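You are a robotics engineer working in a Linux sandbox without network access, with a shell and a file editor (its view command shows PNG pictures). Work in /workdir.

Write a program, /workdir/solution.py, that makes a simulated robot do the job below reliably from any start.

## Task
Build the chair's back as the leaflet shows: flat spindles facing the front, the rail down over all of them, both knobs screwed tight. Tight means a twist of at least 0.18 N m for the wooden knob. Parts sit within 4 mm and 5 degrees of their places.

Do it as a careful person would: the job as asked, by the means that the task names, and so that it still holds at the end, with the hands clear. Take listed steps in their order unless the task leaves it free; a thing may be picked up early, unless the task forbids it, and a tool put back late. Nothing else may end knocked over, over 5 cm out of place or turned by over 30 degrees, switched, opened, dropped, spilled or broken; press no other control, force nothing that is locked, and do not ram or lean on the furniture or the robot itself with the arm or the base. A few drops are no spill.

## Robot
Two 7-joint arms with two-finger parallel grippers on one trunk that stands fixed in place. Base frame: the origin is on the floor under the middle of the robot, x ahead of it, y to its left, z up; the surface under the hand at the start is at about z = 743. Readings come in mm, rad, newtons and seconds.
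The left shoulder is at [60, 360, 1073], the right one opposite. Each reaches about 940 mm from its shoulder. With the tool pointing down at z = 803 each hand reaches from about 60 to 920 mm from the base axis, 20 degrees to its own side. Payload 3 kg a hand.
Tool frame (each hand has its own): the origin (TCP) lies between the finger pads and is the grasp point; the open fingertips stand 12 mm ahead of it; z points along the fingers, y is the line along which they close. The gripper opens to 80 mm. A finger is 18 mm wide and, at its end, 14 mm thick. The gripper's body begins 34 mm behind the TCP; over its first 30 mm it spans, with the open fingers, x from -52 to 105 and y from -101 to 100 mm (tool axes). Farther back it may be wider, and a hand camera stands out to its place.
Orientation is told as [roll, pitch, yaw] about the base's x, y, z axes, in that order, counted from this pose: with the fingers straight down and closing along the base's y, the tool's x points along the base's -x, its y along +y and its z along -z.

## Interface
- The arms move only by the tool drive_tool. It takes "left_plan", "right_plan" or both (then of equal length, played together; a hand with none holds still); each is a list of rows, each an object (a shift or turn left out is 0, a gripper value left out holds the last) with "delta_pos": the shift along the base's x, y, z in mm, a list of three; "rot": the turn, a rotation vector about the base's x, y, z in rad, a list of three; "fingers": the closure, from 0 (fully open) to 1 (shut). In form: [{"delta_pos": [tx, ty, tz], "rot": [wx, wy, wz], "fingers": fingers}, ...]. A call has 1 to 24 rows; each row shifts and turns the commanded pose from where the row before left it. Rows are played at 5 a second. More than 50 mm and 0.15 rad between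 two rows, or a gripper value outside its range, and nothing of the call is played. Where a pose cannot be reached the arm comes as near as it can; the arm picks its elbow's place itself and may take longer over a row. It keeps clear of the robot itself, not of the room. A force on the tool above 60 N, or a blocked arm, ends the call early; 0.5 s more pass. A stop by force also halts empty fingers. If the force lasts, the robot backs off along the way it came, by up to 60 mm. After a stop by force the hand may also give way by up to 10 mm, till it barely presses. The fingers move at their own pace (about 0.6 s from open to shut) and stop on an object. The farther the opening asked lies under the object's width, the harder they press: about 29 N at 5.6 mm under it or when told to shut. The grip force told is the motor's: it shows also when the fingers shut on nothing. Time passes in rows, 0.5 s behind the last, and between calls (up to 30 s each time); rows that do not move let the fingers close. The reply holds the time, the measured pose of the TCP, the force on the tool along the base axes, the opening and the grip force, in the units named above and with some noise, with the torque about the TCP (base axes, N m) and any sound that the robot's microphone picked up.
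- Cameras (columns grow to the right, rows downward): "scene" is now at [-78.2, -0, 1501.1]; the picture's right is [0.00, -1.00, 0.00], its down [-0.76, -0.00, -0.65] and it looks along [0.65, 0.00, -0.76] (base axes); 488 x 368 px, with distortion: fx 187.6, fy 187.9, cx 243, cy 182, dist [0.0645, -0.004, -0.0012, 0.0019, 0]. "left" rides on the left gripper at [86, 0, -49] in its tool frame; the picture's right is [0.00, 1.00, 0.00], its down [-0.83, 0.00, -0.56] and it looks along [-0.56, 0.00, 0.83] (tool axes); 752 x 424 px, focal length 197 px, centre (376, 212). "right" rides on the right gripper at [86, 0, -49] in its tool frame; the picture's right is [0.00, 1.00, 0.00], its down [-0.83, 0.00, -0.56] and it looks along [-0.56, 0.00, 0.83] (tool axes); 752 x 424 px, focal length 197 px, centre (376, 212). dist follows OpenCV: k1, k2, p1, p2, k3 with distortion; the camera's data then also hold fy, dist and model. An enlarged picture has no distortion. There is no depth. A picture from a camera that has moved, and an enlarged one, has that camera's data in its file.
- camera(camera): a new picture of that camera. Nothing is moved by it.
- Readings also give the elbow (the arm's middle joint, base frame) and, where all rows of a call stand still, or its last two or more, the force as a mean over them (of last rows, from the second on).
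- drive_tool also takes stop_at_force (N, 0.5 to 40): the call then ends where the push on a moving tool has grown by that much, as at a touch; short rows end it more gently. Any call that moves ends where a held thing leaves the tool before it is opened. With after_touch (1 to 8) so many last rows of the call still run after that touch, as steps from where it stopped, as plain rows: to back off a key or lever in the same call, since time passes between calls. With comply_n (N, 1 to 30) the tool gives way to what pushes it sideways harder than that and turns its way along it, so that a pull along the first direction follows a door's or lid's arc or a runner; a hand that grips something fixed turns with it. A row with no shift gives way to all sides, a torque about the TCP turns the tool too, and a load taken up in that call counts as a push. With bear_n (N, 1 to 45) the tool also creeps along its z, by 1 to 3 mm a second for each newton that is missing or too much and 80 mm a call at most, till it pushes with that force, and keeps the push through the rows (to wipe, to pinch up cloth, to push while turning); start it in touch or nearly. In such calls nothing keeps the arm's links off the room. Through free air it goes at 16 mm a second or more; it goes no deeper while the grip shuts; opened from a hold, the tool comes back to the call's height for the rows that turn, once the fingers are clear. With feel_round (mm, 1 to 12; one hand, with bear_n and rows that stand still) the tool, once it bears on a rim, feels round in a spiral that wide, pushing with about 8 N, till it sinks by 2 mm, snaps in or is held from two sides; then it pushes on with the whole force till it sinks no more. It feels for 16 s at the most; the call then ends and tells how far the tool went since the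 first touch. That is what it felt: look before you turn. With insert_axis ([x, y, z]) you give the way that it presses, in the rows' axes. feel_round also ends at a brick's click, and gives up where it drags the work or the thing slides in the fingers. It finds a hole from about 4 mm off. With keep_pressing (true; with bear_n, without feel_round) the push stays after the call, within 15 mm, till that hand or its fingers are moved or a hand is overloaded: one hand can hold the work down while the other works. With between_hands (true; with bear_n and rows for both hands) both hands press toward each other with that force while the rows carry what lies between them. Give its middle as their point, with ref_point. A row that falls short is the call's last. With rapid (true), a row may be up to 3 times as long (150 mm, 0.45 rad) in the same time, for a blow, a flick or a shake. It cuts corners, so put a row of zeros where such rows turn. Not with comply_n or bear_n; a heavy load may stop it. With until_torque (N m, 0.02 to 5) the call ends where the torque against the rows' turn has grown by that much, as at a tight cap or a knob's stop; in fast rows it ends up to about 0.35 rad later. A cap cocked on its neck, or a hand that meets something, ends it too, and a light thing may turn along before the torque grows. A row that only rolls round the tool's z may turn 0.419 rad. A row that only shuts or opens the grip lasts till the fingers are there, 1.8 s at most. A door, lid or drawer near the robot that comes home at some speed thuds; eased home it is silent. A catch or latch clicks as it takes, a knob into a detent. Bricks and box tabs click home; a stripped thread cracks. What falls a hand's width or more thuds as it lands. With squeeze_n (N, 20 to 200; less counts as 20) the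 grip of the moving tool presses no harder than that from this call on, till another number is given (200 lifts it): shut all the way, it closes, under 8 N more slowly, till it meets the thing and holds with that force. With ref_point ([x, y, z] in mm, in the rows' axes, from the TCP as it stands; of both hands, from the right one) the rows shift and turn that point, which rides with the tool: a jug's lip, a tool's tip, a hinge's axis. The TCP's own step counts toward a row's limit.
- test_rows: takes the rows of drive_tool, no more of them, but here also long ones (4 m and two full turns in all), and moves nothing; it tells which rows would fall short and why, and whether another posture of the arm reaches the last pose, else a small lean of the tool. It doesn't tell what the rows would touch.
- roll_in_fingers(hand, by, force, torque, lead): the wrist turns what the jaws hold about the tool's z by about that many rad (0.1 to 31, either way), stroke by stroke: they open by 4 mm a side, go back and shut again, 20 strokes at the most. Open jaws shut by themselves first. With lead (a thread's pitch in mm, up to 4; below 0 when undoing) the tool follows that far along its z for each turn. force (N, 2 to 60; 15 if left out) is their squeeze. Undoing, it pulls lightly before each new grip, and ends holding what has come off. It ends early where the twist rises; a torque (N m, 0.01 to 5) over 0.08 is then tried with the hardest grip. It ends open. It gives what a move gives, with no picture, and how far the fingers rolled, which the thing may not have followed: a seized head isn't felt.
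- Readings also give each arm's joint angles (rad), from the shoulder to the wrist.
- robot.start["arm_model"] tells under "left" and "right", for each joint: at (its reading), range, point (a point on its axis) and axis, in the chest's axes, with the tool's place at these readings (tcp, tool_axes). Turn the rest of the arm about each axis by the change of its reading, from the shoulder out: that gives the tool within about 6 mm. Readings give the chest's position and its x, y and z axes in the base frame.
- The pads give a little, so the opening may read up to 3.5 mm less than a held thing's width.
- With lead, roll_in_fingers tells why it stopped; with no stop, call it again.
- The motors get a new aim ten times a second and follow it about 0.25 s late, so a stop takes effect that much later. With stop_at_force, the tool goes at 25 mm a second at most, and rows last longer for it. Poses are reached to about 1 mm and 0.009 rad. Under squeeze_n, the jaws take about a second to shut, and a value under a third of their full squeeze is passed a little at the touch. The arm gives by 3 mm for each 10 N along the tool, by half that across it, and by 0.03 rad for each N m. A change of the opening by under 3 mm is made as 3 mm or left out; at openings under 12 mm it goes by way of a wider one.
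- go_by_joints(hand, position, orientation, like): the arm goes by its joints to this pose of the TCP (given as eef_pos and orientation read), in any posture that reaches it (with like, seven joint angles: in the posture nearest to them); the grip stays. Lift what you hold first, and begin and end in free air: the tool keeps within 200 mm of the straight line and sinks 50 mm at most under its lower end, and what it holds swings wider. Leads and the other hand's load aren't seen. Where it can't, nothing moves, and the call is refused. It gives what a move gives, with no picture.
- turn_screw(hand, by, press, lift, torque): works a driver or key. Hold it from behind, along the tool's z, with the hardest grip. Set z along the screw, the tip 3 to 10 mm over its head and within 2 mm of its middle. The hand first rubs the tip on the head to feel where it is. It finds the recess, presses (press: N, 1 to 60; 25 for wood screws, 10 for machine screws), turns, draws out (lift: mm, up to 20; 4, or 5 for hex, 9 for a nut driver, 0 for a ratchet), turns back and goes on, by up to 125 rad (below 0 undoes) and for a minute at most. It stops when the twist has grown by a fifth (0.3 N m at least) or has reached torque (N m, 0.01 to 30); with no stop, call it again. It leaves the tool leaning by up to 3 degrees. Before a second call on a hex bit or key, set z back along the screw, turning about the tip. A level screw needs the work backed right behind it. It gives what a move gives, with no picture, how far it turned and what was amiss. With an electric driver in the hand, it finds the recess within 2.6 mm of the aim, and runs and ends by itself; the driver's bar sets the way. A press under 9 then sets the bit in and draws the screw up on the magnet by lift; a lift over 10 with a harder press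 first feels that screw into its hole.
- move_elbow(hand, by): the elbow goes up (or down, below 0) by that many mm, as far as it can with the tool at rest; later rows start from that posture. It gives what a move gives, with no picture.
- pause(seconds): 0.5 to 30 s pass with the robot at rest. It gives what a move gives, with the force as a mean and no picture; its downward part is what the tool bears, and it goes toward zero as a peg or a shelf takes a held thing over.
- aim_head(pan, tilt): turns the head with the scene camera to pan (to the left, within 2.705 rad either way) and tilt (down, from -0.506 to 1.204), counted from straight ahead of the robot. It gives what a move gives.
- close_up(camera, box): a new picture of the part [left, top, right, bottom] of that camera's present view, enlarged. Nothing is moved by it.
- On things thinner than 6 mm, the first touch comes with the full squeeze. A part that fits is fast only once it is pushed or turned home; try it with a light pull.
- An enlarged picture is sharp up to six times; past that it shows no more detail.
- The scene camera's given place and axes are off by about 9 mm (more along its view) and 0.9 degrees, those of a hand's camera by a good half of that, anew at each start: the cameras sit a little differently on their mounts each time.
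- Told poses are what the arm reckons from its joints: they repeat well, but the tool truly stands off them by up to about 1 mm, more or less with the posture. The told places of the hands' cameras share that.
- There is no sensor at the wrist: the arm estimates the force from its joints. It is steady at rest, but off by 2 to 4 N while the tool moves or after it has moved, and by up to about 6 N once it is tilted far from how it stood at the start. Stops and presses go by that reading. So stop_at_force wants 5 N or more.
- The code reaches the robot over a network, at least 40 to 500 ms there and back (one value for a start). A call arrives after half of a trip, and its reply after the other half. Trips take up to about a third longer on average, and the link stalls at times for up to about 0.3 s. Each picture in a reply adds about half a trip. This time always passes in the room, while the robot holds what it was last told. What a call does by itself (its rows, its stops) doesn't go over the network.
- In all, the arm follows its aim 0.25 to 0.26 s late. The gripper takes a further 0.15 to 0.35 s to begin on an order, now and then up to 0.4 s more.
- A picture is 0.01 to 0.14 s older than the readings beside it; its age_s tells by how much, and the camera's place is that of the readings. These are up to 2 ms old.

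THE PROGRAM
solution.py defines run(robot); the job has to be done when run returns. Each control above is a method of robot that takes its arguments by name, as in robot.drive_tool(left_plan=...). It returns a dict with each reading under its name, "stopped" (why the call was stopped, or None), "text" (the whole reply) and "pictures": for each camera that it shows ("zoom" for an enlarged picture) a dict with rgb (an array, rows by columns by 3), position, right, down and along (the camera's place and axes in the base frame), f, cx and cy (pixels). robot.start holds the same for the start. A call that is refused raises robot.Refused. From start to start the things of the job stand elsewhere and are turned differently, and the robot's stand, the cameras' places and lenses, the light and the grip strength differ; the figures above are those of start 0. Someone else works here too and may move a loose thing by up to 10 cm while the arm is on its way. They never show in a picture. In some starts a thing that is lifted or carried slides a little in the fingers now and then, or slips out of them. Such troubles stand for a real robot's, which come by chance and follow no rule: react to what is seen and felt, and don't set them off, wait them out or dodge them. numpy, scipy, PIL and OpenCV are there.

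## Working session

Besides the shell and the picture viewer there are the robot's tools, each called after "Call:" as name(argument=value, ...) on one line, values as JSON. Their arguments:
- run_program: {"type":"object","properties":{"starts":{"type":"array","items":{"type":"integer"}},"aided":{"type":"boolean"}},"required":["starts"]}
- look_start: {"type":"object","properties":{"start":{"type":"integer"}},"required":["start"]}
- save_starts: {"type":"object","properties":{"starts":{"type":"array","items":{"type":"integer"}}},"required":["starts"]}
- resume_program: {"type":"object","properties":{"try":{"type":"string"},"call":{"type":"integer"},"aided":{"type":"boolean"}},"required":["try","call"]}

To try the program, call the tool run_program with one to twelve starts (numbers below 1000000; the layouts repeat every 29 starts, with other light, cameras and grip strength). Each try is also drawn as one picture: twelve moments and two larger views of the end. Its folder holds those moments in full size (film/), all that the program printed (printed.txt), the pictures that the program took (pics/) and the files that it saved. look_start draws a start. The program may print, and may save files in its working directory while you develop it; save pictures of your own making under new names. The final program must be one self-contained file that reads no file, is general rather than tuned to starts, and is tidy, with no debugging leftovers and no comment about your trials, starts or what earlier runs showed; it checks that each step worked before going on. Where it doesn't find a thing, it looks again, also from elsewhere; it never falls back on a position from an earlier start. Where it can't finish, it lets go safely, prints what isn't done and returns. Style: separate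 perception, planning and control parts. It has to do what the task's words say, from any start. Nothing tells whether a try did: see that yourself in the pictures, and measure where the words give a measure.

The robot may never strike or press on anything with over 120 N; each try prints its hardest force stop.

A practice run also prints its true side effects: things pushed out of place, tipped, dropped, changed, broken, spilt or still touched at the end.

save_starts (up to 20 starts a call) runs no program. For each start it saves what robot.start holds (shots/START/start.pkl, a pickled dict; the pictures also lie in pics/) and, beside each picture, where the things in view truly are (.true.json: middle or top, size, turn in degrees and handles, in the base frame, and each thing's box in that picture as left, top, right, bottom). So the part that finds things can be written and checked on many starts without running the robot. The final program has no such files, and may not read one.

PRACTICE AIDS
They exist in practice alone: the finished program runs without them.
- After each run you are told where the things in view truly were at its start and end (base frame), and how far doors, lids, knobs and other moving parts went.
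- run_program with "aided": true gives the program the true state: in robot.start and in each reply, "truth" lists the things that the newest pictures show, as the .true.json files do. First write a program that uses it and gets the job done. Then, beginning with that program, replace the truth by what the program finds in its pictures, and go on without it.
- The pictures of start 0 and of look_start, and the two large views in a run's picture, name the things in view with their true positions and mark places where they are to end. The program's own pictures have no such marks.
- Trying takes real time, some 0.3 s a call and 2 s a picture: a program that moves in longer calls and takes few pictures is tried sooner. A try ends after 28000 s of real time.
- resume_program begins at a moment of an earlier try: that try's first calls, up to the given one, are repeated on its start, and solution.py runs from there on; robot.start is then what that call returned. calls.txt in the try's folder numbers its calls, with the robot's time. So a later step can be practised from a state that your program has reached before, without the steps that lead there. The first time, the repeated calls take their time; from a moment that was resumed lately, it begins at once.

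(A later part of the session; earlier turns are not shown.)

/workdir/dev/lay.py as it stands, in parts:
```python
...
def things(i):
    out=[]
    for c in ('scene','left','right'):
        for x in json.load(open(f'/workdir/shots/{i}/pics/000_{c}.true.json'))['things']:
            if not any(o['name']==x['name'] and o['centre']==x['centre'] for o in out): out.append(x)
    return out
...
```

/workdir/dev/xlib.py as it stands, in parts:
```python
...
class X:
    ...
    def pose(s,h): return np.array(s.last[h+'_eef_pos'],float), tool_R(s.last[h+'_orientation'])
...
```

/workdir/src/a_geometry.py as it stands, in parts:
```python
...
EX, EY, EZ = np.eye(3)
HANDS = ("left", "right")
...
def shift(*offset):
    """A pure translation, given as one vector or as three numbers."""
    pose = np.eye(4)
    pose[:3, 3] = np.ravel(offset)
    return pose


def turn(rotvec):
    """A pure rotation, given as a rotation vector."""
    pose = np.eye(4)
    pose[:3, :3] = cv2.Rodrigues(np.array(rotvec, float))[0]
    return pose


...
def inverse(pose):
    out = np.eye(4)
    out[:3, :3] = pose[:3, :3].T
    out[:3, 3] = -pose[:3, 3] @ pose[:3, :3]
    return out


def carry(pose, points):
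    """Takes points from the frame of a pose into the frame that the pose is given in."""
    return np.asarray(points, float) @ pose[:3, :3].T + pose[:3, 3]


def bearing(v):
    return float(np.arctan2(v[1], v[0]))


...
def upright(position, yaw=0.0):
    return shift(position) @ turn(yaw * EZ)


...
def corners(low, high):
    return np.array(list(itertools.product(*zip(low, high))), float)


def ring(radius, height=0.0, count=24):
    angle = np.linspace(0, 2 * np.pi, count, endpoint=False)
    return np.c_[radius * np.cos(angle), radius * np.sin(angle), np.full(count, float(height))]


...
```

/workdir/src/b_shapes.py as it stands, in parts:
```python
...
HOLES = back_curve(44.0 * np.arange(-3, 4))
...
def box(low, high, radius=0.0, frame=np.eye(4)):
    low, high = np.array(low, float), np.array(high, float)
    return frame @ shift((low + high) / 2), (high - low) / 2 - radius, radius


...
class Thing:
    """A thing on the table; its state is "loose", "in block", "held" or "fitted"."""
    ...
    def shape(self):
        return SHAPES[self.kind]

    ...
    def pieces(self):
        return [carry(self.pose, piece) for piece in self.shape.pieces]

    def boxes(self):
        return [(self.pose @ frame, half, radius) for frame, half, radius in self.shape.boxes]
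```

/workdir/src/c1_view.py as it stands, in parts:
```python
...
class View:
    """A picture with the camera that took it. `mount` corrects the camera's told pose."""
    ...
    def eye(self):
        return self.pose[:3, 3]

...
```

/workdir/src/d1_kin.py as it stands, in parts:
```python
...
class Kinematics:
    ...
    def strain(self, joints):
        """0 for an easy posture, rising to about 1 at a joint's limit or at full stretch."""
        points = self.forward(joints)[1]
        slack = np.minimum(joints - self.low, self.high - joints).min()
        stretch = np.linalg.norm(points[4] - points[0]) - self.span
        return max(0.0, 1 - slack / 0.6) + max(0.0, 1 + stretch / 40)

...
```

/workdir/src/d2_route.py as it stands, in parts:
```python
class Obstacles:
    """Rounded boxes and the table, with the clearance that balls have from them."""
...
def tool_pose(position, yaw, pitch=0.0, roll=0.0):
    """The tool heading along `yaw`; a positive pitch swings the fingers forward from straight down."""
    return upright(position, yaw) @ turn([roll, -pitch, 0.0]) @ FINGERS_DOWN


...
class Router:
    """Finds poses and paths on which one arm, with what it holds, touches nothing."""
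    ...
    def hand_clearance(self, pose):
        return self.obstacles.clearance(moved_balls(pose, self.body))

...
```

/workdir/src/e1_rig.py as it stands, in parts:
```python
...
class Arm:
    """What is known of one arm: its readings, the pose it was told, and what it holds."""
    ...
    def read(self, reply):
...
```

```bash
cd /workdir && cat dev/e7.py dev/vis.py dev/lay.py dev/grid.py
```

```text
import pickle,time
def save(name,v,**kw):
    pickle.dump(dict(told=v.told,focal=v.focal,centre=v.centre,jpg=cv2.imencode('.png',v.rgb)[1],blinds=v.blinds,**kw),open(name+'.pkl','wb'))
def run(robot):
    t0=time.time()
    rig=Rig(robot); L,R=rig.arms['left'],rig.arms['right']
    def go(goals,openings=None):
        paths={}
        for a,g in goals.items():
            r=Router(a.kinematics,Obstacles([box((100,-900,700),(1100,900,985))] if g[2,3]>1040 else [],743),80)
            p=r.route(a.aim,a.joints,g)
            if p is None: print('no route',a.name,g[:3,3].round()); continue
            paths[a]=p
        if not paths: return False
        s=rig.drive(paths,openings)
        for a in paths:
            d=gap_between(a.pose,goals[a])
            if s or d[0]>2 or d[1]>.02 or abs(a.joints[2])>.8: print(a.name,s,np.round(d,3),a.joints)
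        return True
    park={a:tool_pose([440,SIDE[a.name]*320,1250],0) for a in (L,R)}
    go(park)
    tr=[]
    for c in ('scene','left','right'):
        for x in robot.camera(camera=c)['truth']:
            if x not in tr: tr.append(x)
    pickle.dump(tr,open('truth.pkl','wb'))
    save('s_scene',rig.photograph('scene',corners((260,-640,743),(980,700,743)),0,2))
    for h in HANDS: save('s_'+h,rig.photograph_box(h,(100,0),(652,300),4))
    seat=[x for x in tr if x['name']=='chair seat'][0]
    S=upright(seat['centre'][:2]+[seat['foot_top_z'][0]+34],np.radians(seat['yaw']))@shift(0,149.5,0)
    T=S[:3,3]; H=carry(S,HOLES)
    for i,(dy,pitch,roll,z,back) in enumerate([(0,-0.25,0,1150,100),(1.0,0,0.0,1090,100),(0,0.5,0,1120,40),(-1.2,0,0,1090,0),(-0.4,0.1,0.5,1130,60),(0.3,0.1,-0.5,1130,140)]):
        goals={}
        for a in (L,R):
            s=SIDE[a.name]
            p=np.array([np.clip(T[0]-back,360,600),T[1]+s*200,z])
            if s*p[1]<20: p[0]=min(p[0],480)
            az=bearing(T-p)
            az=-s*min(-s*az,1.6)
            goals[a]=tool_pose(p,az+s*dy,pitch,s*roll)
        go(goals)
        for h in HANDS: save(f'c_{h}{i}',rig.photograph(h,H,25,1))
    print('t',robot.pause(seconds=0.5)['clock'],time.time()-t0)
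    go({a:tool_pose([480,SIDE[a.name]*300,1120],0) for a in (L,R)},{L:60,R:32})
    fl=[x for x in tr if x['name']=='flat spindle']; ro=[x for x in tr if x['name']=='round spindle']
    kn=[x for x in tr if x['name']=='wooden knob']; ra=[x for x in tr if x['name']=='top rail'][0]
    st=[x for x in fl if x['tilt']<20]; ly=[x for x in fl if x['tilt']>20]
    RP=upright(ra['centre'][:2]+[ra['foot_top_z'][0]],np.radians(ra['yaw']))@shift(0,27,0)
    left=[(tool_pose(RP[:3,3]+170*EZ,wrap(np.radians(ra['yaw']),np.pi)),carry(RP,SHAPES['rail'].points),'rail',4)]
    left+=[(tool_pose(np.array(k['centre'])+60*EZ,0,p),k['centre']+corners(-15*np.ones(3),15*np.ones(3)),'knob%d'%j,1) for j,(k,p) in enumerate(zip(kn,(0,0.4)))]
    right=[]
    for j,x in enumerate([ro[0],st[-1]]):
        c=np.array(x['centre']); right.append((tool_pose(c+135*EZ,np.radians(x['yaw'])+np.pi-0.8*(j==0)),[c-95*EZ,c+95*EZ],'sp%d'%j,2))
    if ly:
        c=np.array(ly[0]['centre']); d=c-R.kinematics.shoulder; az=bearing(d); dist=np.linalg.norm(d[:2])
        right.append((tool_pose(c+270*EZ-max(0,dist-740)*unit(d*(1,1,0)),az),c+ring(100),'lying',4))
    else: right.append(right[-1])
    for l,r in zip(left,right):
        go({L:l[0],R:r[0]})
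        save(l[2],rig.photograph('left',l[1],20,l[3]),tool=L.pose); save(r[2],rig.photograph('right',r[1],20,r[3]),tool=R.pose)
    print('t',robot.pause(seconds=0.5)['clock'],time.time()-t0,time.strftime('%H:%M:%S'))
import sys; sys.path.insert(0,'/workdir/dev')
from xlib import *
from scipy.optimize import least_squares
from scipy import ndimage as ndi
np.set_printoptions(suppress=True,precision=2,linewidth=200)
class V:
    def __init__(s,p,corr=np.zeros(7)):
        if isinstance(p,str):
            d=pickle.load(open(p,'rb')); p=d['pic']; s.last=d.get('last')
        s.p=p; s.rgb=p['rgb']; s.set(corr)
    def set(s,c):
        p=s.p; R=Rot.from_matrix(np.stack([p['right'],p['down'],p['along']],1)).as_matrix()
        s.o=p['position']+R@c[:3]; s.R=R@Rot.from_rotvec(c[3:6]).as_matrix(); s.k=1+(c[6] if len(c)>6 else 0); s.f=p['f']*s.k; s.c=np.array([p['cx'],p['cy']])
        return s
    def proj(s,P):
        q=(np.asarray(P,float)-s.o)@s.R
        return s.c+s.f*q[...,:2]/q[...,2:]
    def ray(s,uv):
        q=(np.asarray(uv,float)-s.c)/s.f
        return np.concatenate([q,np.ones_like(q[...,:1])],-1)@s.R.T
    def plane(s,uv,z):
        d=s.ray(uv); return s.o+d*((z-s.o[2])/d[...,2:])
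    def sample(s,P,img=None):
        uv=s.proj(P).astype(np.float32)
        return cv2.remap(s.rgb if img is None else img,uv[...,0],uv[...,1],cv2.INTER_CUBIC,borderMode=cv2.BORDER_REPLICATE)
    def rect(s,o,ex,ey,xs,ys,img=None):
        X,Y=np.meshgrid(xs,ys)
        return s.sample(np.asarray(o,float)+X[...,None]*np.asarray(ex,float)+Y[...,None]*np.asarray(ey,float),img)
def find_hole(v,P,r,search):
    g=np.log(v.rgb[...,0].astype(np.float32)+v.rgb[...,1]+20)
    st=0.25; a=np.arange(-search-r-2,search+r+2.01,st)
    im=cv2.GaussianBlur(v.rect(P,[1,0,0],[0,1,0],a,a,g),(0,0),1.2)
    gy,gx=np.gradient(im); m=np.hypot(gx,gy)+0.015; gx/=m; gy/=m
    k=np.arange(-r-2,r+2.01,st); X,Y=np.meshgrid(k,k); d=np.hypot(X,Y)+1e-6; w=np.exp(-(d-r)**2/(2*.35**2)); w/=w.sum()
    sc=cv2.matchTemplate(gx,(w*X/d).astype(np.float32),cv2.TM_CCORR)+cv2.matchTemplate(gy,(w*Y/d).astype(np.float32),cv2.TM_CCORR)
    j,i=np.unravel_index(sc.argmax(),sc.shape)
    c=np.array(P,float)+[a[i]-k[0],a[j]-k[0],0]
    th=np.linspace(0,2*np.pi,48,endpoint=False); u=np.stack([np.cos(th),np.sin(th),0*th],1)
    lin=v.rgb[...,0].astype(np.float32)+v.rgb[...,1]
    for it in range(2):
        rs=np.arange(r-1.5,r+1.51,0.05)
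        pr=v.sample(c+u[:,None]*rs[None,:,None],lin)
        dg=ndi.gaussian_filter1d(pr,4,axis=1,order=1)*np.exp(-(rs-r)**2/(2*1.0**2))
        e=rs[dg.argmax(1)]
        q=least_squares(lambda x:u[:,:2]@x[:2]+x[2]-e,[0,0,r],loss='cauchy',f_scale=0.12).x
        c[:2]+=q[:2]
    return c,q[2],sc.max()
def gridded(v,o,ex,ey,xr,yr,st,g=10,img=None):
    xs=np.arange(xr[0],xr[1],st); ys=np.arange(yr[1],yr[0],-st)
    im=np.ascontiguousarray(v.rect(o,ex,ey,xs,ys,img)[...,::-1]); ov=im.copy()
    for x in range(int(np.ceil(xr[0]/g))*g,int(xr[1]),g):
        i=int(round((x-xr[0])/st)); cv2.line(ov,(i,0),(i,len(ys)),(0,255,0),1)
    for y in range(int(np.ceil(yr[0]/g))*g,int(yr[1]),g):
        j=int(round((yr[1]-y)/st)); cv2.line(ov,(0,j),(len(xs),j),(0,255,0),1)
    im=cv2.addWeighted(im,.7,ov,.3,0)
    for x in range(int(np.ceil(xr[0]/g))*g,int(xr[1]),g): cv2.putText(im,str(x),(int((x-xr[0])/st),10),0,.35,(0,255,255))
    for y in range(int(np.ceil(yr[0]/g))*g,int(yr[1]),g): cv2.putText(im,str(y),(0,int((yr[1]-y)/st)),0,.35,(0,255,255))
    return im
def hcat(ims):
    h=max(i.shape[0] for i in ims)
    return np.hstack([np.pad(i,((0,h-i.shape[0]),(0,2),(0,0))) for i in ims])
def vcat(ims):
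    w=max(i.shape[1] for i in ims)
    return np.vstack([np.pad(i,((0,2),(0,w-i.shape[1]),(0,0))) for i in ims])
def show(im,n='a'): cv2.imwrite(f'/workdir/view/{n}.png',im)
def tri(obs):
    A=np.zeros((3,3)); b=np.zeros(3)
    for v,u in obs:
        d=v.ray(u); d/=np.linalg.norm(d); M=np.eye(3)-np.outer(d,d); A+=M; b+=M@v.o
    return np.linalg.solve(A,b)
def warm(rgb):
    f=rgb.astype(np.float32); return (f[...,0]-f[...,2])/(f[...,0]+f[...,2]+20)
import json
def things(i):
    out=[]
    for c in ('scene','left','right'):
        for x in json.load(open(f'/workdir/shots/{i}/pics/000_{c}.true.json'))['things']:
            if not any(o['name']==x['name'] and o['centre']==x['centre'] for o in out): out.append(x)
    return out
if __name__=='__main__':
  for i in range(29):
    t=things(i)
    d={}
    for x in t: d.setdefault(x['name'],[]).append(x)
    f=lambda x:"(%d,%d,%d)"%(x['centre'][0],x['centre'][1],x['yaw'])
    print(i,'z',d['chair seat'][0]['foot_top_z'][0],'seat',f(d['chair seat'][0]),'rail',*[f(x) for x in d.get('top rail',[])],'kn',*[f(x) for x in d.get('wooden knob',[])],'blk',*[f(x) for x in d.get('spindle block',[])],'leaf',*[f(x) for x in d.get('leaflet',[])],len(d['round spindle']),len(d['flat spindle']),'lying',[(x['name'][0],f(x)) for x in t if 'spindle' in x['name'] and x['tilt']>20], [x['yaw'] for x in d['flat spindle'] if x['tilt']<20])
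  sz={}
  for i in range(29):
    for x in things(i): sz.setdefault(x['name'],{}).setdefault((tuple(x['size']),x['tilt']),set()).add(i)
  for k,v in sz.items(): print(k,{a:len(b) for a,b in v.items()})
import sys,cv2,numpy as np
# grid.py out cols flip scale files...
out,cols,flip,sc=sys.argv[1],int(sys.argv[2]),int(sys.argv[3]),float(sys.argv[4])
a=[]
for f in sys.argv[5:]:
    im=cv2.imread(f)
    if flip: im=np.ascontiguousarray(im[::-1,::-1])
    if a: im=cv2.resize(im,a[0].shape[1::-1],interpolation=cv2.INTER_AREA)
    else: im=cv2.resize(im,None,fx=sc,fy=sc,interpolation=cv2.INTER_AREA)
    cv2.putText(im,f.split('/')[-1][:-4],(4,14),0,0.5,(0,255,255),1)
    a.append(im)
while len(a)%cols: a.append(a[0]*0)
cv2.imwrite('/workdir/view/'+out+'.png',np.vstack([np.hstack(a[i:i+cols]) for i in range(0,len(a),cols)]))
```

```bash
cd /workdir && cat > dev/ds.py <<'EOF'
import sys,glob,pickle,time
for f in sorted(glob.glob('/workdir/src/*.py')): exec(compile(open(f).read(),f,'exec'))
np.set_printoptions(suppress=True,precision=2,linewidth=200)
RUNS={int(d.split('start')[1]):d for d in glob.glob('/workdir/runs/01[01]_start*')}
def load(s,n,mount=np.eye(4)):
    d=pickle.load(open((RUNS[s] if s in RUNS else s)+'/'+n+'.pkl','rb'))
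    v=View(d['told'],d['focal'],d['centre'],cv2.imdecode(d['jpg'],1),d.get('mount',mount),d['blinds']); v.d=d
    return v
def truth(s): return pickle.load(open(RUNS[s]+'/truth.pkl','rb'))
def hcat(ims):
    h=max(i.shape[0] for i in ims)
    return np.hstack([np.pad(i,((0,h-i.shape[0]),(0,2),(0,0))) for i in ims])
def vcat(ims):
    w=max(i.shape[1] for i in ims)
    return np.vstack([np.pad(i,((0,2),(0,w-i.shape[1]),(0,0))) for i in ims])
def show(im,n='a',w=None):
    if w and im.shape[1]>w: im=cv2.resize(im,None,fx=w/im.shape[1],fy=w/im.shape[1],interpolation=cv2.INTER_AREA)
    cv2.imwrite(f'/workdir/view/{n}.png',im[...,::-1] if im.ndim==3 else im)
def fitw(im,w): return cv2.resize(im,None,fx=w/im.shape[1],fy=w/im.shape[1],interpolation=cv2.INTER_AREA)
def grey(a,lo,hi): return np.repeat((np.clip((np.nan_to_num(a)-lo)/(hi-lo),0,1)*255).astype(np.uint8)[...,None],3,-1)
EOF
python3 - <<'EOF'
exec(open('/workdir/dev/ds.py').read())
print(sorted(RUNS))
for x in truth(36): print(x)
vs=[load(36,n) for n in ('s_scene','s_left','s_right')]
for v in vs: print(v.rgb.shape,v.focal,v.centre)
show(vcat([vs[0].rgb,hcat([fitw(v.rgb[::-1,::-1],750) for v in vs[1:]])]))
EOF
```

```text
[9, 15, 24, 30, 31, 36, 41, 45, 48, 52, 62, 64, 80, 97]
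{'name': 'chair seat', 'centre': [602.0, 31.0, 851.0], 'size': [424.0, 359.0, 233.0], 'yaw': -83.0, 'tilt': 0, 'foot_top_z': [735.0, 968.0]}
{'name': 'round spindle', 'centre': [452.0, -336.0, 839.0], 'size': [19.0, 19.0, 189.0], 'yaw': -76.0, 'tilt': 0, 'foot_top_z': [745.0, 934.0]}
{'name': 'flat spindle', 'centre': [638.0, -288.0, 839.0], 'size': [32.0, 12.0, 189.0], 'yaw': -100.0, 'tilt': 0, 'foot_top_z': [745.0, 934.0]}
{'name': 'round spindle', 'centre': [499.0, -324.0, 839.0], 'size': [19.0, 19.0, 189.0], 'yaw': -76.0, 'tilt': 0, 'foot_top_z': [745.0, 934.0]}
{'name': 'flat spindle', 'centre': [685.0, -276.0, 839.0], 'size': [32.0, 12.0, 189.0], 'yaw': -76.0, 'tilt': 0, 'foot_top_z': [745.0, 934.0]}
{'name': 'round spindle', 'centre': [545.0, -312.0, 839.0], 'size': [19.0, 19.0, 189.0], 'yaw': -76.0, 'tilt': 0, 'foot_top_z': [745.0, 934.0]}
{'name': 'flat spindle', 'centre': [722.0, -341.0, 741.0], 'size': [32.0, 12.0, 189.0], 'yaw': 119.0, 'tilt': 90, 'foot_top_z': [734.0, 748.0]}
{'name': 'round spindle', 'centre': [592.0, -300.0, 839.0], 'size': [19.0, 19.0, 189.0], 'yaw': -76.0, 'tilt': 0, 'foot_top_z': [745.0, 934.0]}
{'name': 'top rail', 'centre': [566.0, 323.0, 753.0], 'size': [400.0, 80.0, 36.0], 'yaw': 2.0, 'tilt': 0, 'foot_top_z': [735.0, 771.0]}
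{'name': 'wooden knob', 'centre': [419.0, 410.0, 749.0], 'size': [31.0, 31.0, 28.0], 'yaw': 124.0, 'tilt': 0, 'foot_top_z': [735.0, 763.0]}
{'name': 'wooden knob', 'centre': [552.0, 466.0, 749.0], 'size': [31.0, 31.0, 28.0], 'yaw': -98.0, 'tilt': 0, 'foot_top_z': [735.0, 763.0]}
(372, 953, 3) 573.2 [505.7 133. ]
(810, 1492, 3) 533.1 [745.5 572. ]
(810, 1492, 3) 533.1 [745.5 572. ]
```

View /workdir/view/a.png

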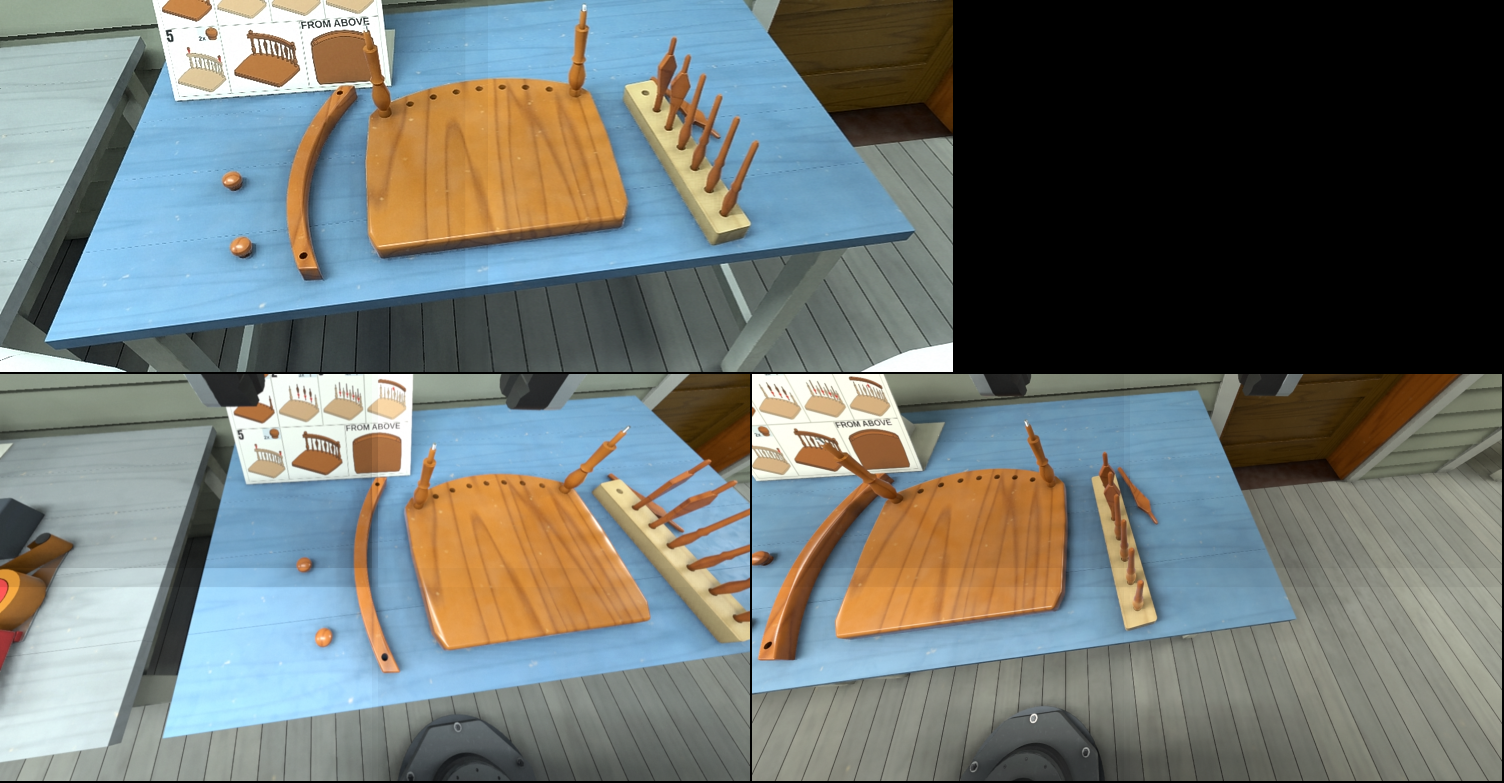

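```bash
cd /workdir && python3 - <<'EOF'
exec(open('/workdir/dev/ds.py').read())
S=sorted(RUNS)
ims=[fitw(load(s,'s_scene').rgb,640) for s in S if s!=36][:12]
show(vcat([hcat(ims[i:i+3]) for i in range(0,12,3)]))
ims=[]
for n in ('c_left0','c_left1','c_right2','rail','knob0','knob1','sp0','sp1','lying'):
    v=load(36,n); ims.append(cv2.resize(v.rgb[::-1,::-1],None,fx=min(640/v.rgb.shape[1],360/v.rgb.shape[0]),fy=min(640/v.rgb.shape[1],360/v.rgb.shape[0]),interpolation=cv2.INTER_AREA)); print(n,v.rgb.shape,v.focal)
show(vcat([hcat(ims[i:i+3]) for i in range(0,9,3)]),'b')
EOF
```

```text
c_left0 (424, 752, 3) 837.0
c_left1 (424, 752, 3) 951.2
c_right2 (424, 752, 3) 862.9
rail (945, 752, 3) 597.9
knob0 (424, 752, 3) 610.9
knob1 (424, 752, 3) 536.6
sp0 (826, 752, 3) 1045.4
sp1 (821, 752, 3) 1046.3
lying (765, 752, 3) 899.7
```

View /workdir/view/a.png

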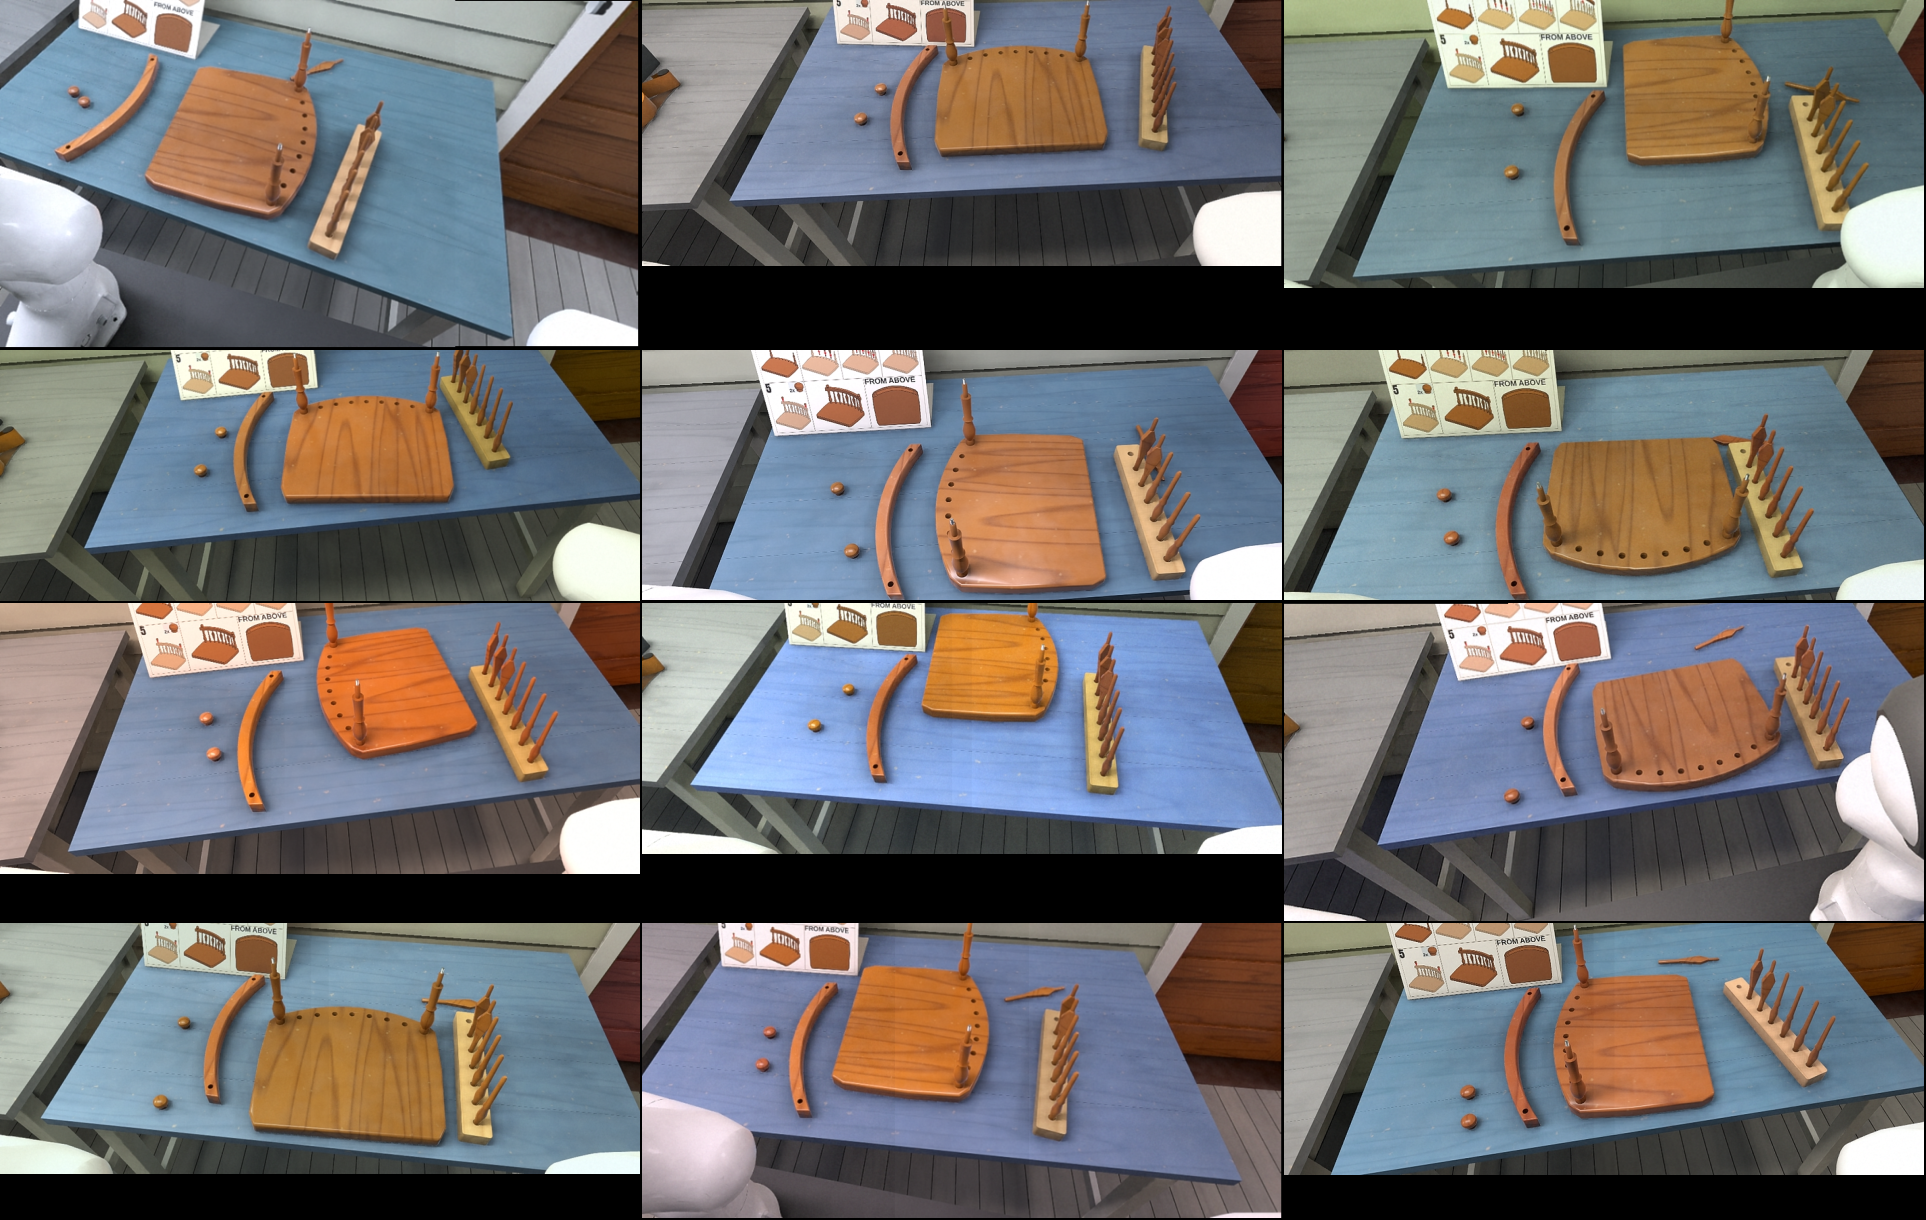

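View /workdir/view/b.png

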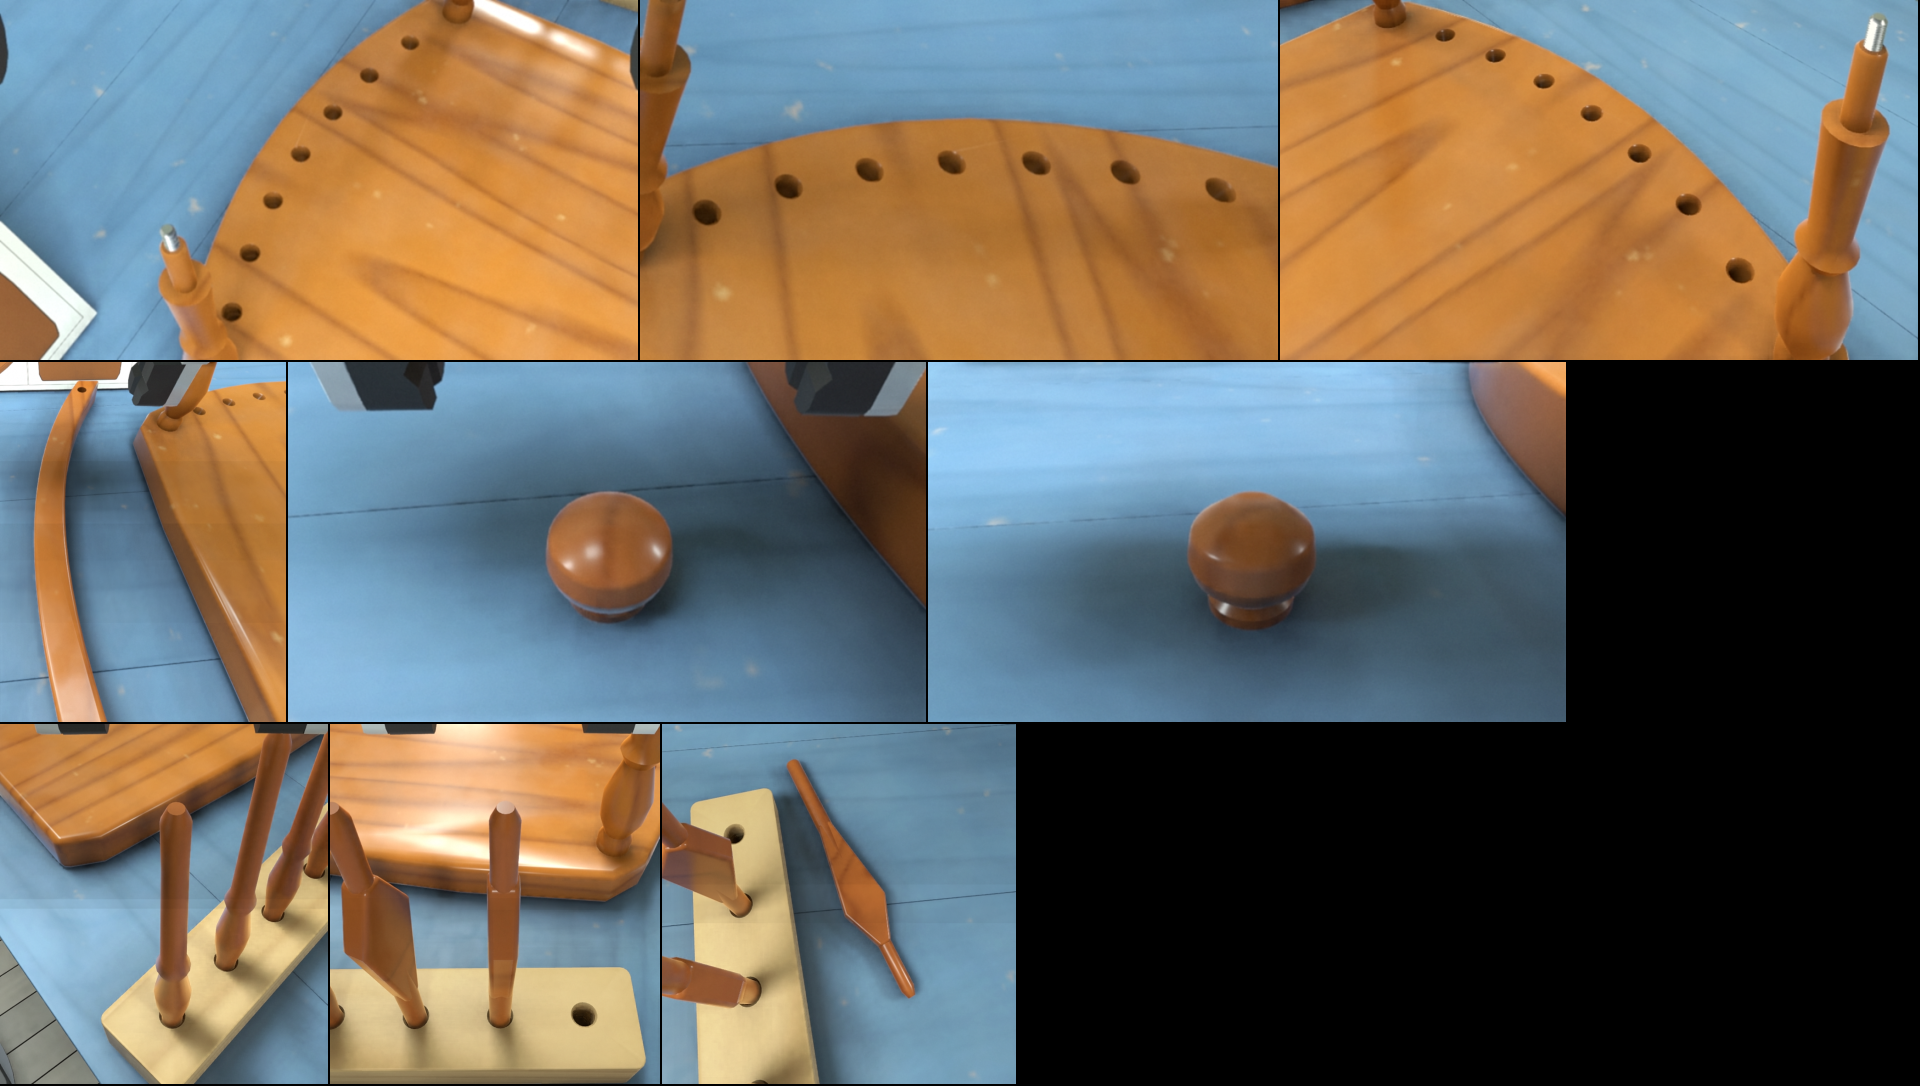

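```bash
cd /workdir && cat dev/c5.py dev/c6.py && cat >> dev/ds.py <<'EOF'
def start(i): return pickle.load(open(f'/workdir/shots/{i}/start.pkl','rb'))
def true_things(tr):
    out=[]; leaf=None
    for x in tr:
        c=np.array(x['centre'],float); yaw=np.radians(x['yaw']); z0=x['foot_top_z'][0]; n=x['name']
        if n=='chair seat': out.append(Thing('seat',upright([*c[:2],z0+34],yaw)@shift(0,149.5,0)))
        elif n=='top rail': out.append(Thing('rail',upright([*c[:2],z0],yaw)@shift(0,27,0)))
        elif n=='wooden knob': out.append(Thing('knob',upright([*c[:2],z0],0)))
        elif n=='spindle block': out.append(Thing('block',upright([*c[:2],z0+35],yaw+(np.pi/2 if x['size'][0]<100 else 0))))
        elif 'spindle' in n:
            if x['tilt']<20: out.append(Thing(n.split()[0],upright([*c[:2],z0],yaw),'in block'))
            else: out.append(Thing(n.split()[0],upright(c,yaw)@turn(np.pi/2*EX)@shift(0,0,-94.5)))
        elif n=='leaflet': leaf=box(-np.array(x['size'])/2,np.array(x['size'])/2,0,upright(c,yaw))
    return out,leaf
EOF
python3 - <<'EOF'
exec(open('/workdir/dev/ds.py').read())
sys.path.insert(0,'dev'); from lay import things
st=start(0); print(st['arm_model']['right'])
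print([x for x in things(0) if x['name'] in('leaflet','spindle block')]); print({x['name'] for x in things(0)})
import json; print(json.load(open('shots/0/pics/000_scene.true.json')).keys())
EOF
```

```text
from vis import *
from lay import things
for i in [29, 30, 31, 32, 33, 34, 35, 36, 37, 38, 48, 65, 94, 1007, 5009, 70019]:
    a,b=things(i),things(i%29)
    d=[]
    for x in a:
        c=[y for y in b if y['name']==x['name']]
        if not c: continue
        y=min(c,key=lambda y:np.linalg.norm(np.subtract(y['centre'],x['centre'])))
        d.append(np.r_[np.subtract(x['centre'],y['centre']),x['yaw']-y['yaw'],x['tilt']-y['tilt']])
    print(i,np.min(d,0),np.max(d,0))
print([(i,x) for i in range(29) for x in things(i) if x['tilt']==85])
corrR,H=pickle.load(open('cal0R.pkl','rb'))
ims=[]
for n in ('k0f0','k0f1','k0f2','k1f0','k1f1','k1f2'):
    v=V(f'/workdir/runs/008_start0/{n}.pkl',corrR)
    P=np.array([667,123,777.]) if n[1]=='0' else np.array([312,91,777.])
    ims.append(gridded(v,P,[1,0,0],[0,0,1],(-20,20),(175,205),0.14,5))
show(hcat(ims))
exec(open('/workdir/src/a_geometry.py').read()); exec(open('/workdir/src/d1_kin.py').read())
import pickle,glob,time
np.set_printoptions(suppress=True,precision=2,linewidth=200)
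s=pickle.load(open('/workdir/shots/0/start.pkl','rb'))
K={h:Kinematics(s['arm_model'][h],shift(s['chest position'])) for h in HANDS}
print(K['left'].span)
seen=set()
for f in sorted(glob.glob('/workdir/runs/00[4-6]*/*.pkl')):
    l=pickle.load(open(f,'rb'))['last']
    for h in HANDS:
        q=np.array(l[h+'_joint angles']); key=tuple(q.round(1))
        if key in seen: continue
        seen.add(key)
        T=shift(l[h+'_eef_pos'])@turn(Rotation.from_euler('xyz',l[h+'_orientation']).as_rotvec())@FINGERS_DOWN
        y,le=yaw_and_lean(T@FINGERS_DOWN)
        if np.linalg.norm(le)<.35: continue
        k=K[h]; path=[shift(k.tool[:3,3]*(1-t)+t*T[:3,3])@turn(t*y*EZ)@turn(t*le)@FINGERS_DOWN for t in np.linspace(0,1,12)]
        t0=time.time(); r=k.follow(path,k.rest)
        print(h[0],np.round(gap_between(k.forward(q)[0],T),3),q,None if r is None else (r[-1]-q),round(time.time()-t0,3))
{'at': [0.13579, 0.0843, 0.08395, 1.91114, -0.00768, 1.14703, 0.22183], 'range': [[-2.86234, 2.86234], [-1.72788, 1.72788], [-2.86234, 2.86234], [0.10472, 3.03687], [-2.86234, 2.86234], [-0.57596, 3.12414], [-3.64774, 2.07694]], 'point': [[60.0, -360.0, 0.0], [60.0, -360.0, 0.0], [86.4, -356.4, 314.9], [166.6, -338.5, 308.0], [541.2, -254.4, 225.0], [541.2, -254.4, 225.0], [627.0, -235.0, 118.0]], 'axis': [[0.0, 0.0, 1.0], [-0.1353, 0.9908, 0.0], [0.0835, 0.0114, 0.9964], [-0.2176, 0.976, 0.0071], [0.8888, 0.2011, -0.4117], [-0.2206, 0.9754, 0.0001], [-0.0005, 0.0, -1.0]], 'slides': [False, False, False, False, False, False, False], 'tcp': [626.9, -235.0, 18.0], 'tool_axes': [[-1.0, -0.0007, 0.0005], [-0.0007, 1.0, 0.0], [-0.0005, 0.0, -1.0]]}
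[{'name': 'spindle block', 'centre': [602.0, -285.0, 760.0], 'size': [350.0, 60.0, 35.0], 'yaw': 13.0, 'tilt': 0, 'foot_top_z': [743.0, 778.0], 'box': [278, 149, 317, 203]}, {'name': 'leaflet', 'centre': [844.0, 435.0, 876.0], 'size': [420.0, 193.0, 265.0], 'yaw': -90.0, 'tilt': 0, 'foot_top_z': [743.0, 1008.0], 'box': [113, 98, 205, 157]}]
{'flat spindle', 'top rail', 'spindle block', 'wooden knob', 'chair seat', 'leaflet', 'round spindle'}
dict_keys(['time_s', 'things'])
```

```bash
cd /workdir && cat > dev/f1.py <<'EOF'
exec(open('/workdir/dev/ds.py').read())
sys.path.insert(0,'dev'); from lay import things
for i in range(int(sys.argv[1]),29,2):
    th,leaf=true_things(things(i)); ly=[t for t in th if t.kind=='flat' and t.state=='loose']
    if not ly: continue
    st=start(i); ly=ly[0]; seat=[t for t in th if t.kind=='seat'][0]; tz=seat.pose[2,3]-34
    ob=Obstacles([b for t in th if t is not ly for b in t.boxes()]+[leaf],tz-6)
    res=[]
    for h in HANDS:
        R=Router(Arm(h,st).kinematics,ob,24)
        for s in (170,):
          for p in (0,0.5):
            for flip in (0,1):
                P=carry(ly.pose,[0,0,s]); P[2]=tz+13
                g=tool_pose(P,bearing(-ly.pose[:3,2]),p)@turn(flip*np.pi*EZ)
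                if R.hand_clearance(g)<2: continue
                s0=R.strain(g)
                if s0>1.5: continue
                grip=inverse(g)@ly.pose
                best=[]
                for k in (1,3,5):
                    for j,spin in enumerate(np.arange(12)*np.pi/6):
                        T=seat.pose@upright(HOLES[k]-24*EZ,spin)@inverse(grip)
                        if R.hand_clearance(T)<4: continue
                        s1=R.strain(T)
                        if s1<1.5: best.append((round(s1,2),k,j))
                if best: res.append((h[0],p,flip,round(s0,2),len(best),min(best)[0],min([b[0] for b in best if b[2]%6==0],default=None)))
    print(i,[tuple(float(x) if isinstance(x,np.floating) else x for x in r) for r in res],flush=True)
EOF
(python3 dev/f1.py 0 > /tmp/a.txt & python3 dev/f1.py 1 > /tmp/b.txt; wait); cat /tmp/a.txt /tmp/b.txt | sort -n
```

```text
2 [('r', 0, 1, 0.88, 4, 0.72, None), ('r', 0.5, 1, 0.81, 18, 0.0, 0.56)]
3 [('r', 0, 0, 0.45, 7, 0.0, 0.0), ('r', 0, 1, 0.0, 4, 0.0, 0.0), ('r', 0.5, 1, 0.65, 6, 0.0, 0.0)]
4 [('r', 0, 0, 0.0, 7, 0.0, 0.13), ('r', 0, 1, 0.02, 3, 0.0, None), ('r', 0.5, 1, 0.0, 11, 0.0, 0.7)]Traceback (most recent call last):
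  File "/workdir/dev/f1.py", line 7, in <module>
    ob=Obstacles([b for t in th if t is not ly for b in t.boxes()]+[leaf],tz-6)
  File "/workdir/src/d2_route.py", line 6, in __init__
    self.centres = np.array([frame[:3, 3] for frame, _, _ in boxes]).reshape(-1, 3)
                                              ^^^^^^^^^^^
TypeError: cannot unpack non-iterable NoneType object
Traceback (most recent call last):
  File "/workdir/dev/f1.py", line 7, in <module>
    ob=Obstacles([b for t in th if t is not ly for b in t.boxes()]+[leaf],tz-6)
  File "/workdir/src/d2_route.py", line 6, in __init__
    self.centres = np.array([frame[:3, 3] for frame, _, _ in boxes]).reshape(-1, 3)
                                              ^^^^^^^^^^^
TypeError: cannot unpack non-iterable NoneType object
```

```bash
cd /workdir && sed -i 's/+\[leaf\],tz-6/+([leaf] if leaf else []),tz-6/' dev/f1.py && (python3 dev/f1.py 0 > /tmp/a.txt & python3 dev/f1.py 1 > /tmp/b.txt; wait); cat /tmp/a.txt /tmp/b.txt | sort -n
```

```text
2 [('r', 0, 1, 0.88, 4, 0.72, None), ('r', 0.5, 1, 0.81, 18, 0.0, 0.56)]
3 [('r', 0, 0, 0.45, 7, 0.0, 0.0), ('r', 0, 1, 0.0, 4, 0.0, 0.0), ('r', 0.5, 1, 0.65, 6, 0.0, 0.0)]
4 [('r', 0, 0, 0.0, 7, 0.0, 0.13), ('r', 0, 1, 0.02, 3, 0.0, None), ('r', 0.5, 1, 0.0, 11, 0.0, 0.7)]
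5 [('r', 0.5, 1, 0.0, 8, 0.0, 0.0)]
6 [('r', 0, 0, 0.0, 5, 0.0, 0.63), ('r', 0, 1, 0.0, 2, 0.27, None), ('r', 0.5, 1, 0.81, 14, 0.0, 0.0)]
7 []
8 []
9 []
10 [('r', 0, 0, 0.0, 4, 0.0, 0.49), ('r', 0, 1, 0.15, 3, 0.0, 0.0), ('r', 0.5, 1, 0.0, 8, 0.0, 0.0)]
11 [('r', 0, 0, 0.0, 7, 0.0, 0.35), ('r', 0, 1, 0.0, 4, 0.0, None)]
12 []
13 []
14 []
17 [('r', 0, 0, 0.0, 5, 0.0, 0.44), ('r', 0, 1, 0.0, 2, 0.2, None), ('r', 0.5, 1, 0.05, 6, 0.0, None)]
18 [('r', 0, 0, 0.47, 6, 0.0, 0.6), ('r', 0, 1, 0.0, 2, 0.81, None), ('r', 0.5, 1, 0.86, 15, 0.0, 0.67)]
22 [('r', 0, 0, 0.71, 6, 0.0, 0.0), ('r', 0, 1, 0.8, 4, 0.0, 0.0), ('r', 0.5, 1, 0.82, 7, 0.0, 0.0)]
23 []
24 [('r', 0, 0, 0.0, 11, 0.0, 0.0), ('r', 0, 1, 0.0, 10, 0.31, 0.31), ('r', 0.5, 1, 0.0, 14, 0.0, 0.0)]
26 [('r', 0, 0, 0.0, 7, 0.0, 0.0), ('r', 0, 1, 0.0, 3, 0.0, None)]
28 []
```

```bash
cd /workdir && cat >> dev/ds.py <<'EOF'
def topview(th,leaf=None,sc=0.5,im=None,col=None):
    if im is None: im=np.full((int(1000*sc),int(1400*sc),3),255,np.uint8)
    px=lambda P:np.int32(np.c_[(700-P[:,1])*sc,(1150-P[:,0])*sc]*16)
    for t in th:
        for p in t.pieces(): cv2.polylines(im,[cv2.convexHull(px(p))],True,col or ((200,0,0) if t.state=='loose' and t.kind in('flat','round') else (0,0,0)),1,cv2.LINE_AA,4)
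    if leaf: cv2.polylines(im,[cv2.convexHull(px(carry(leaf[0],corners(-leaf[1],leaf[1]))))],True,(0,0,200),1,cv2.LINE_AA,4)
    for s in (1,-1): cv2.polylines(im,[px(ring(800,0,90)+(60,360*s,0))],True,(0,160,0),1,cv2.LINE_AA,4)
    return im
EOF
python3 - <<'EOF'
exec(open('/workdir/dev/ds.py').read())
sys.path.insert(0,'dev'); from lay import things
ims=[]
for i in (2,31,5,7,36,65,8,9,12,13,14,23,28,94,24):
    im=topview(*true_things(things(i)),sc=.6)[50:500,400:780].copy(); cv2.putText(im,str(i),(5,20),0,.7,(0,0,255),2); ims.append(im)
show(vcat([hcat(ims[i:i+5]) for i in range(0,15,5)]))
EOF
```

```text
(no output)
```

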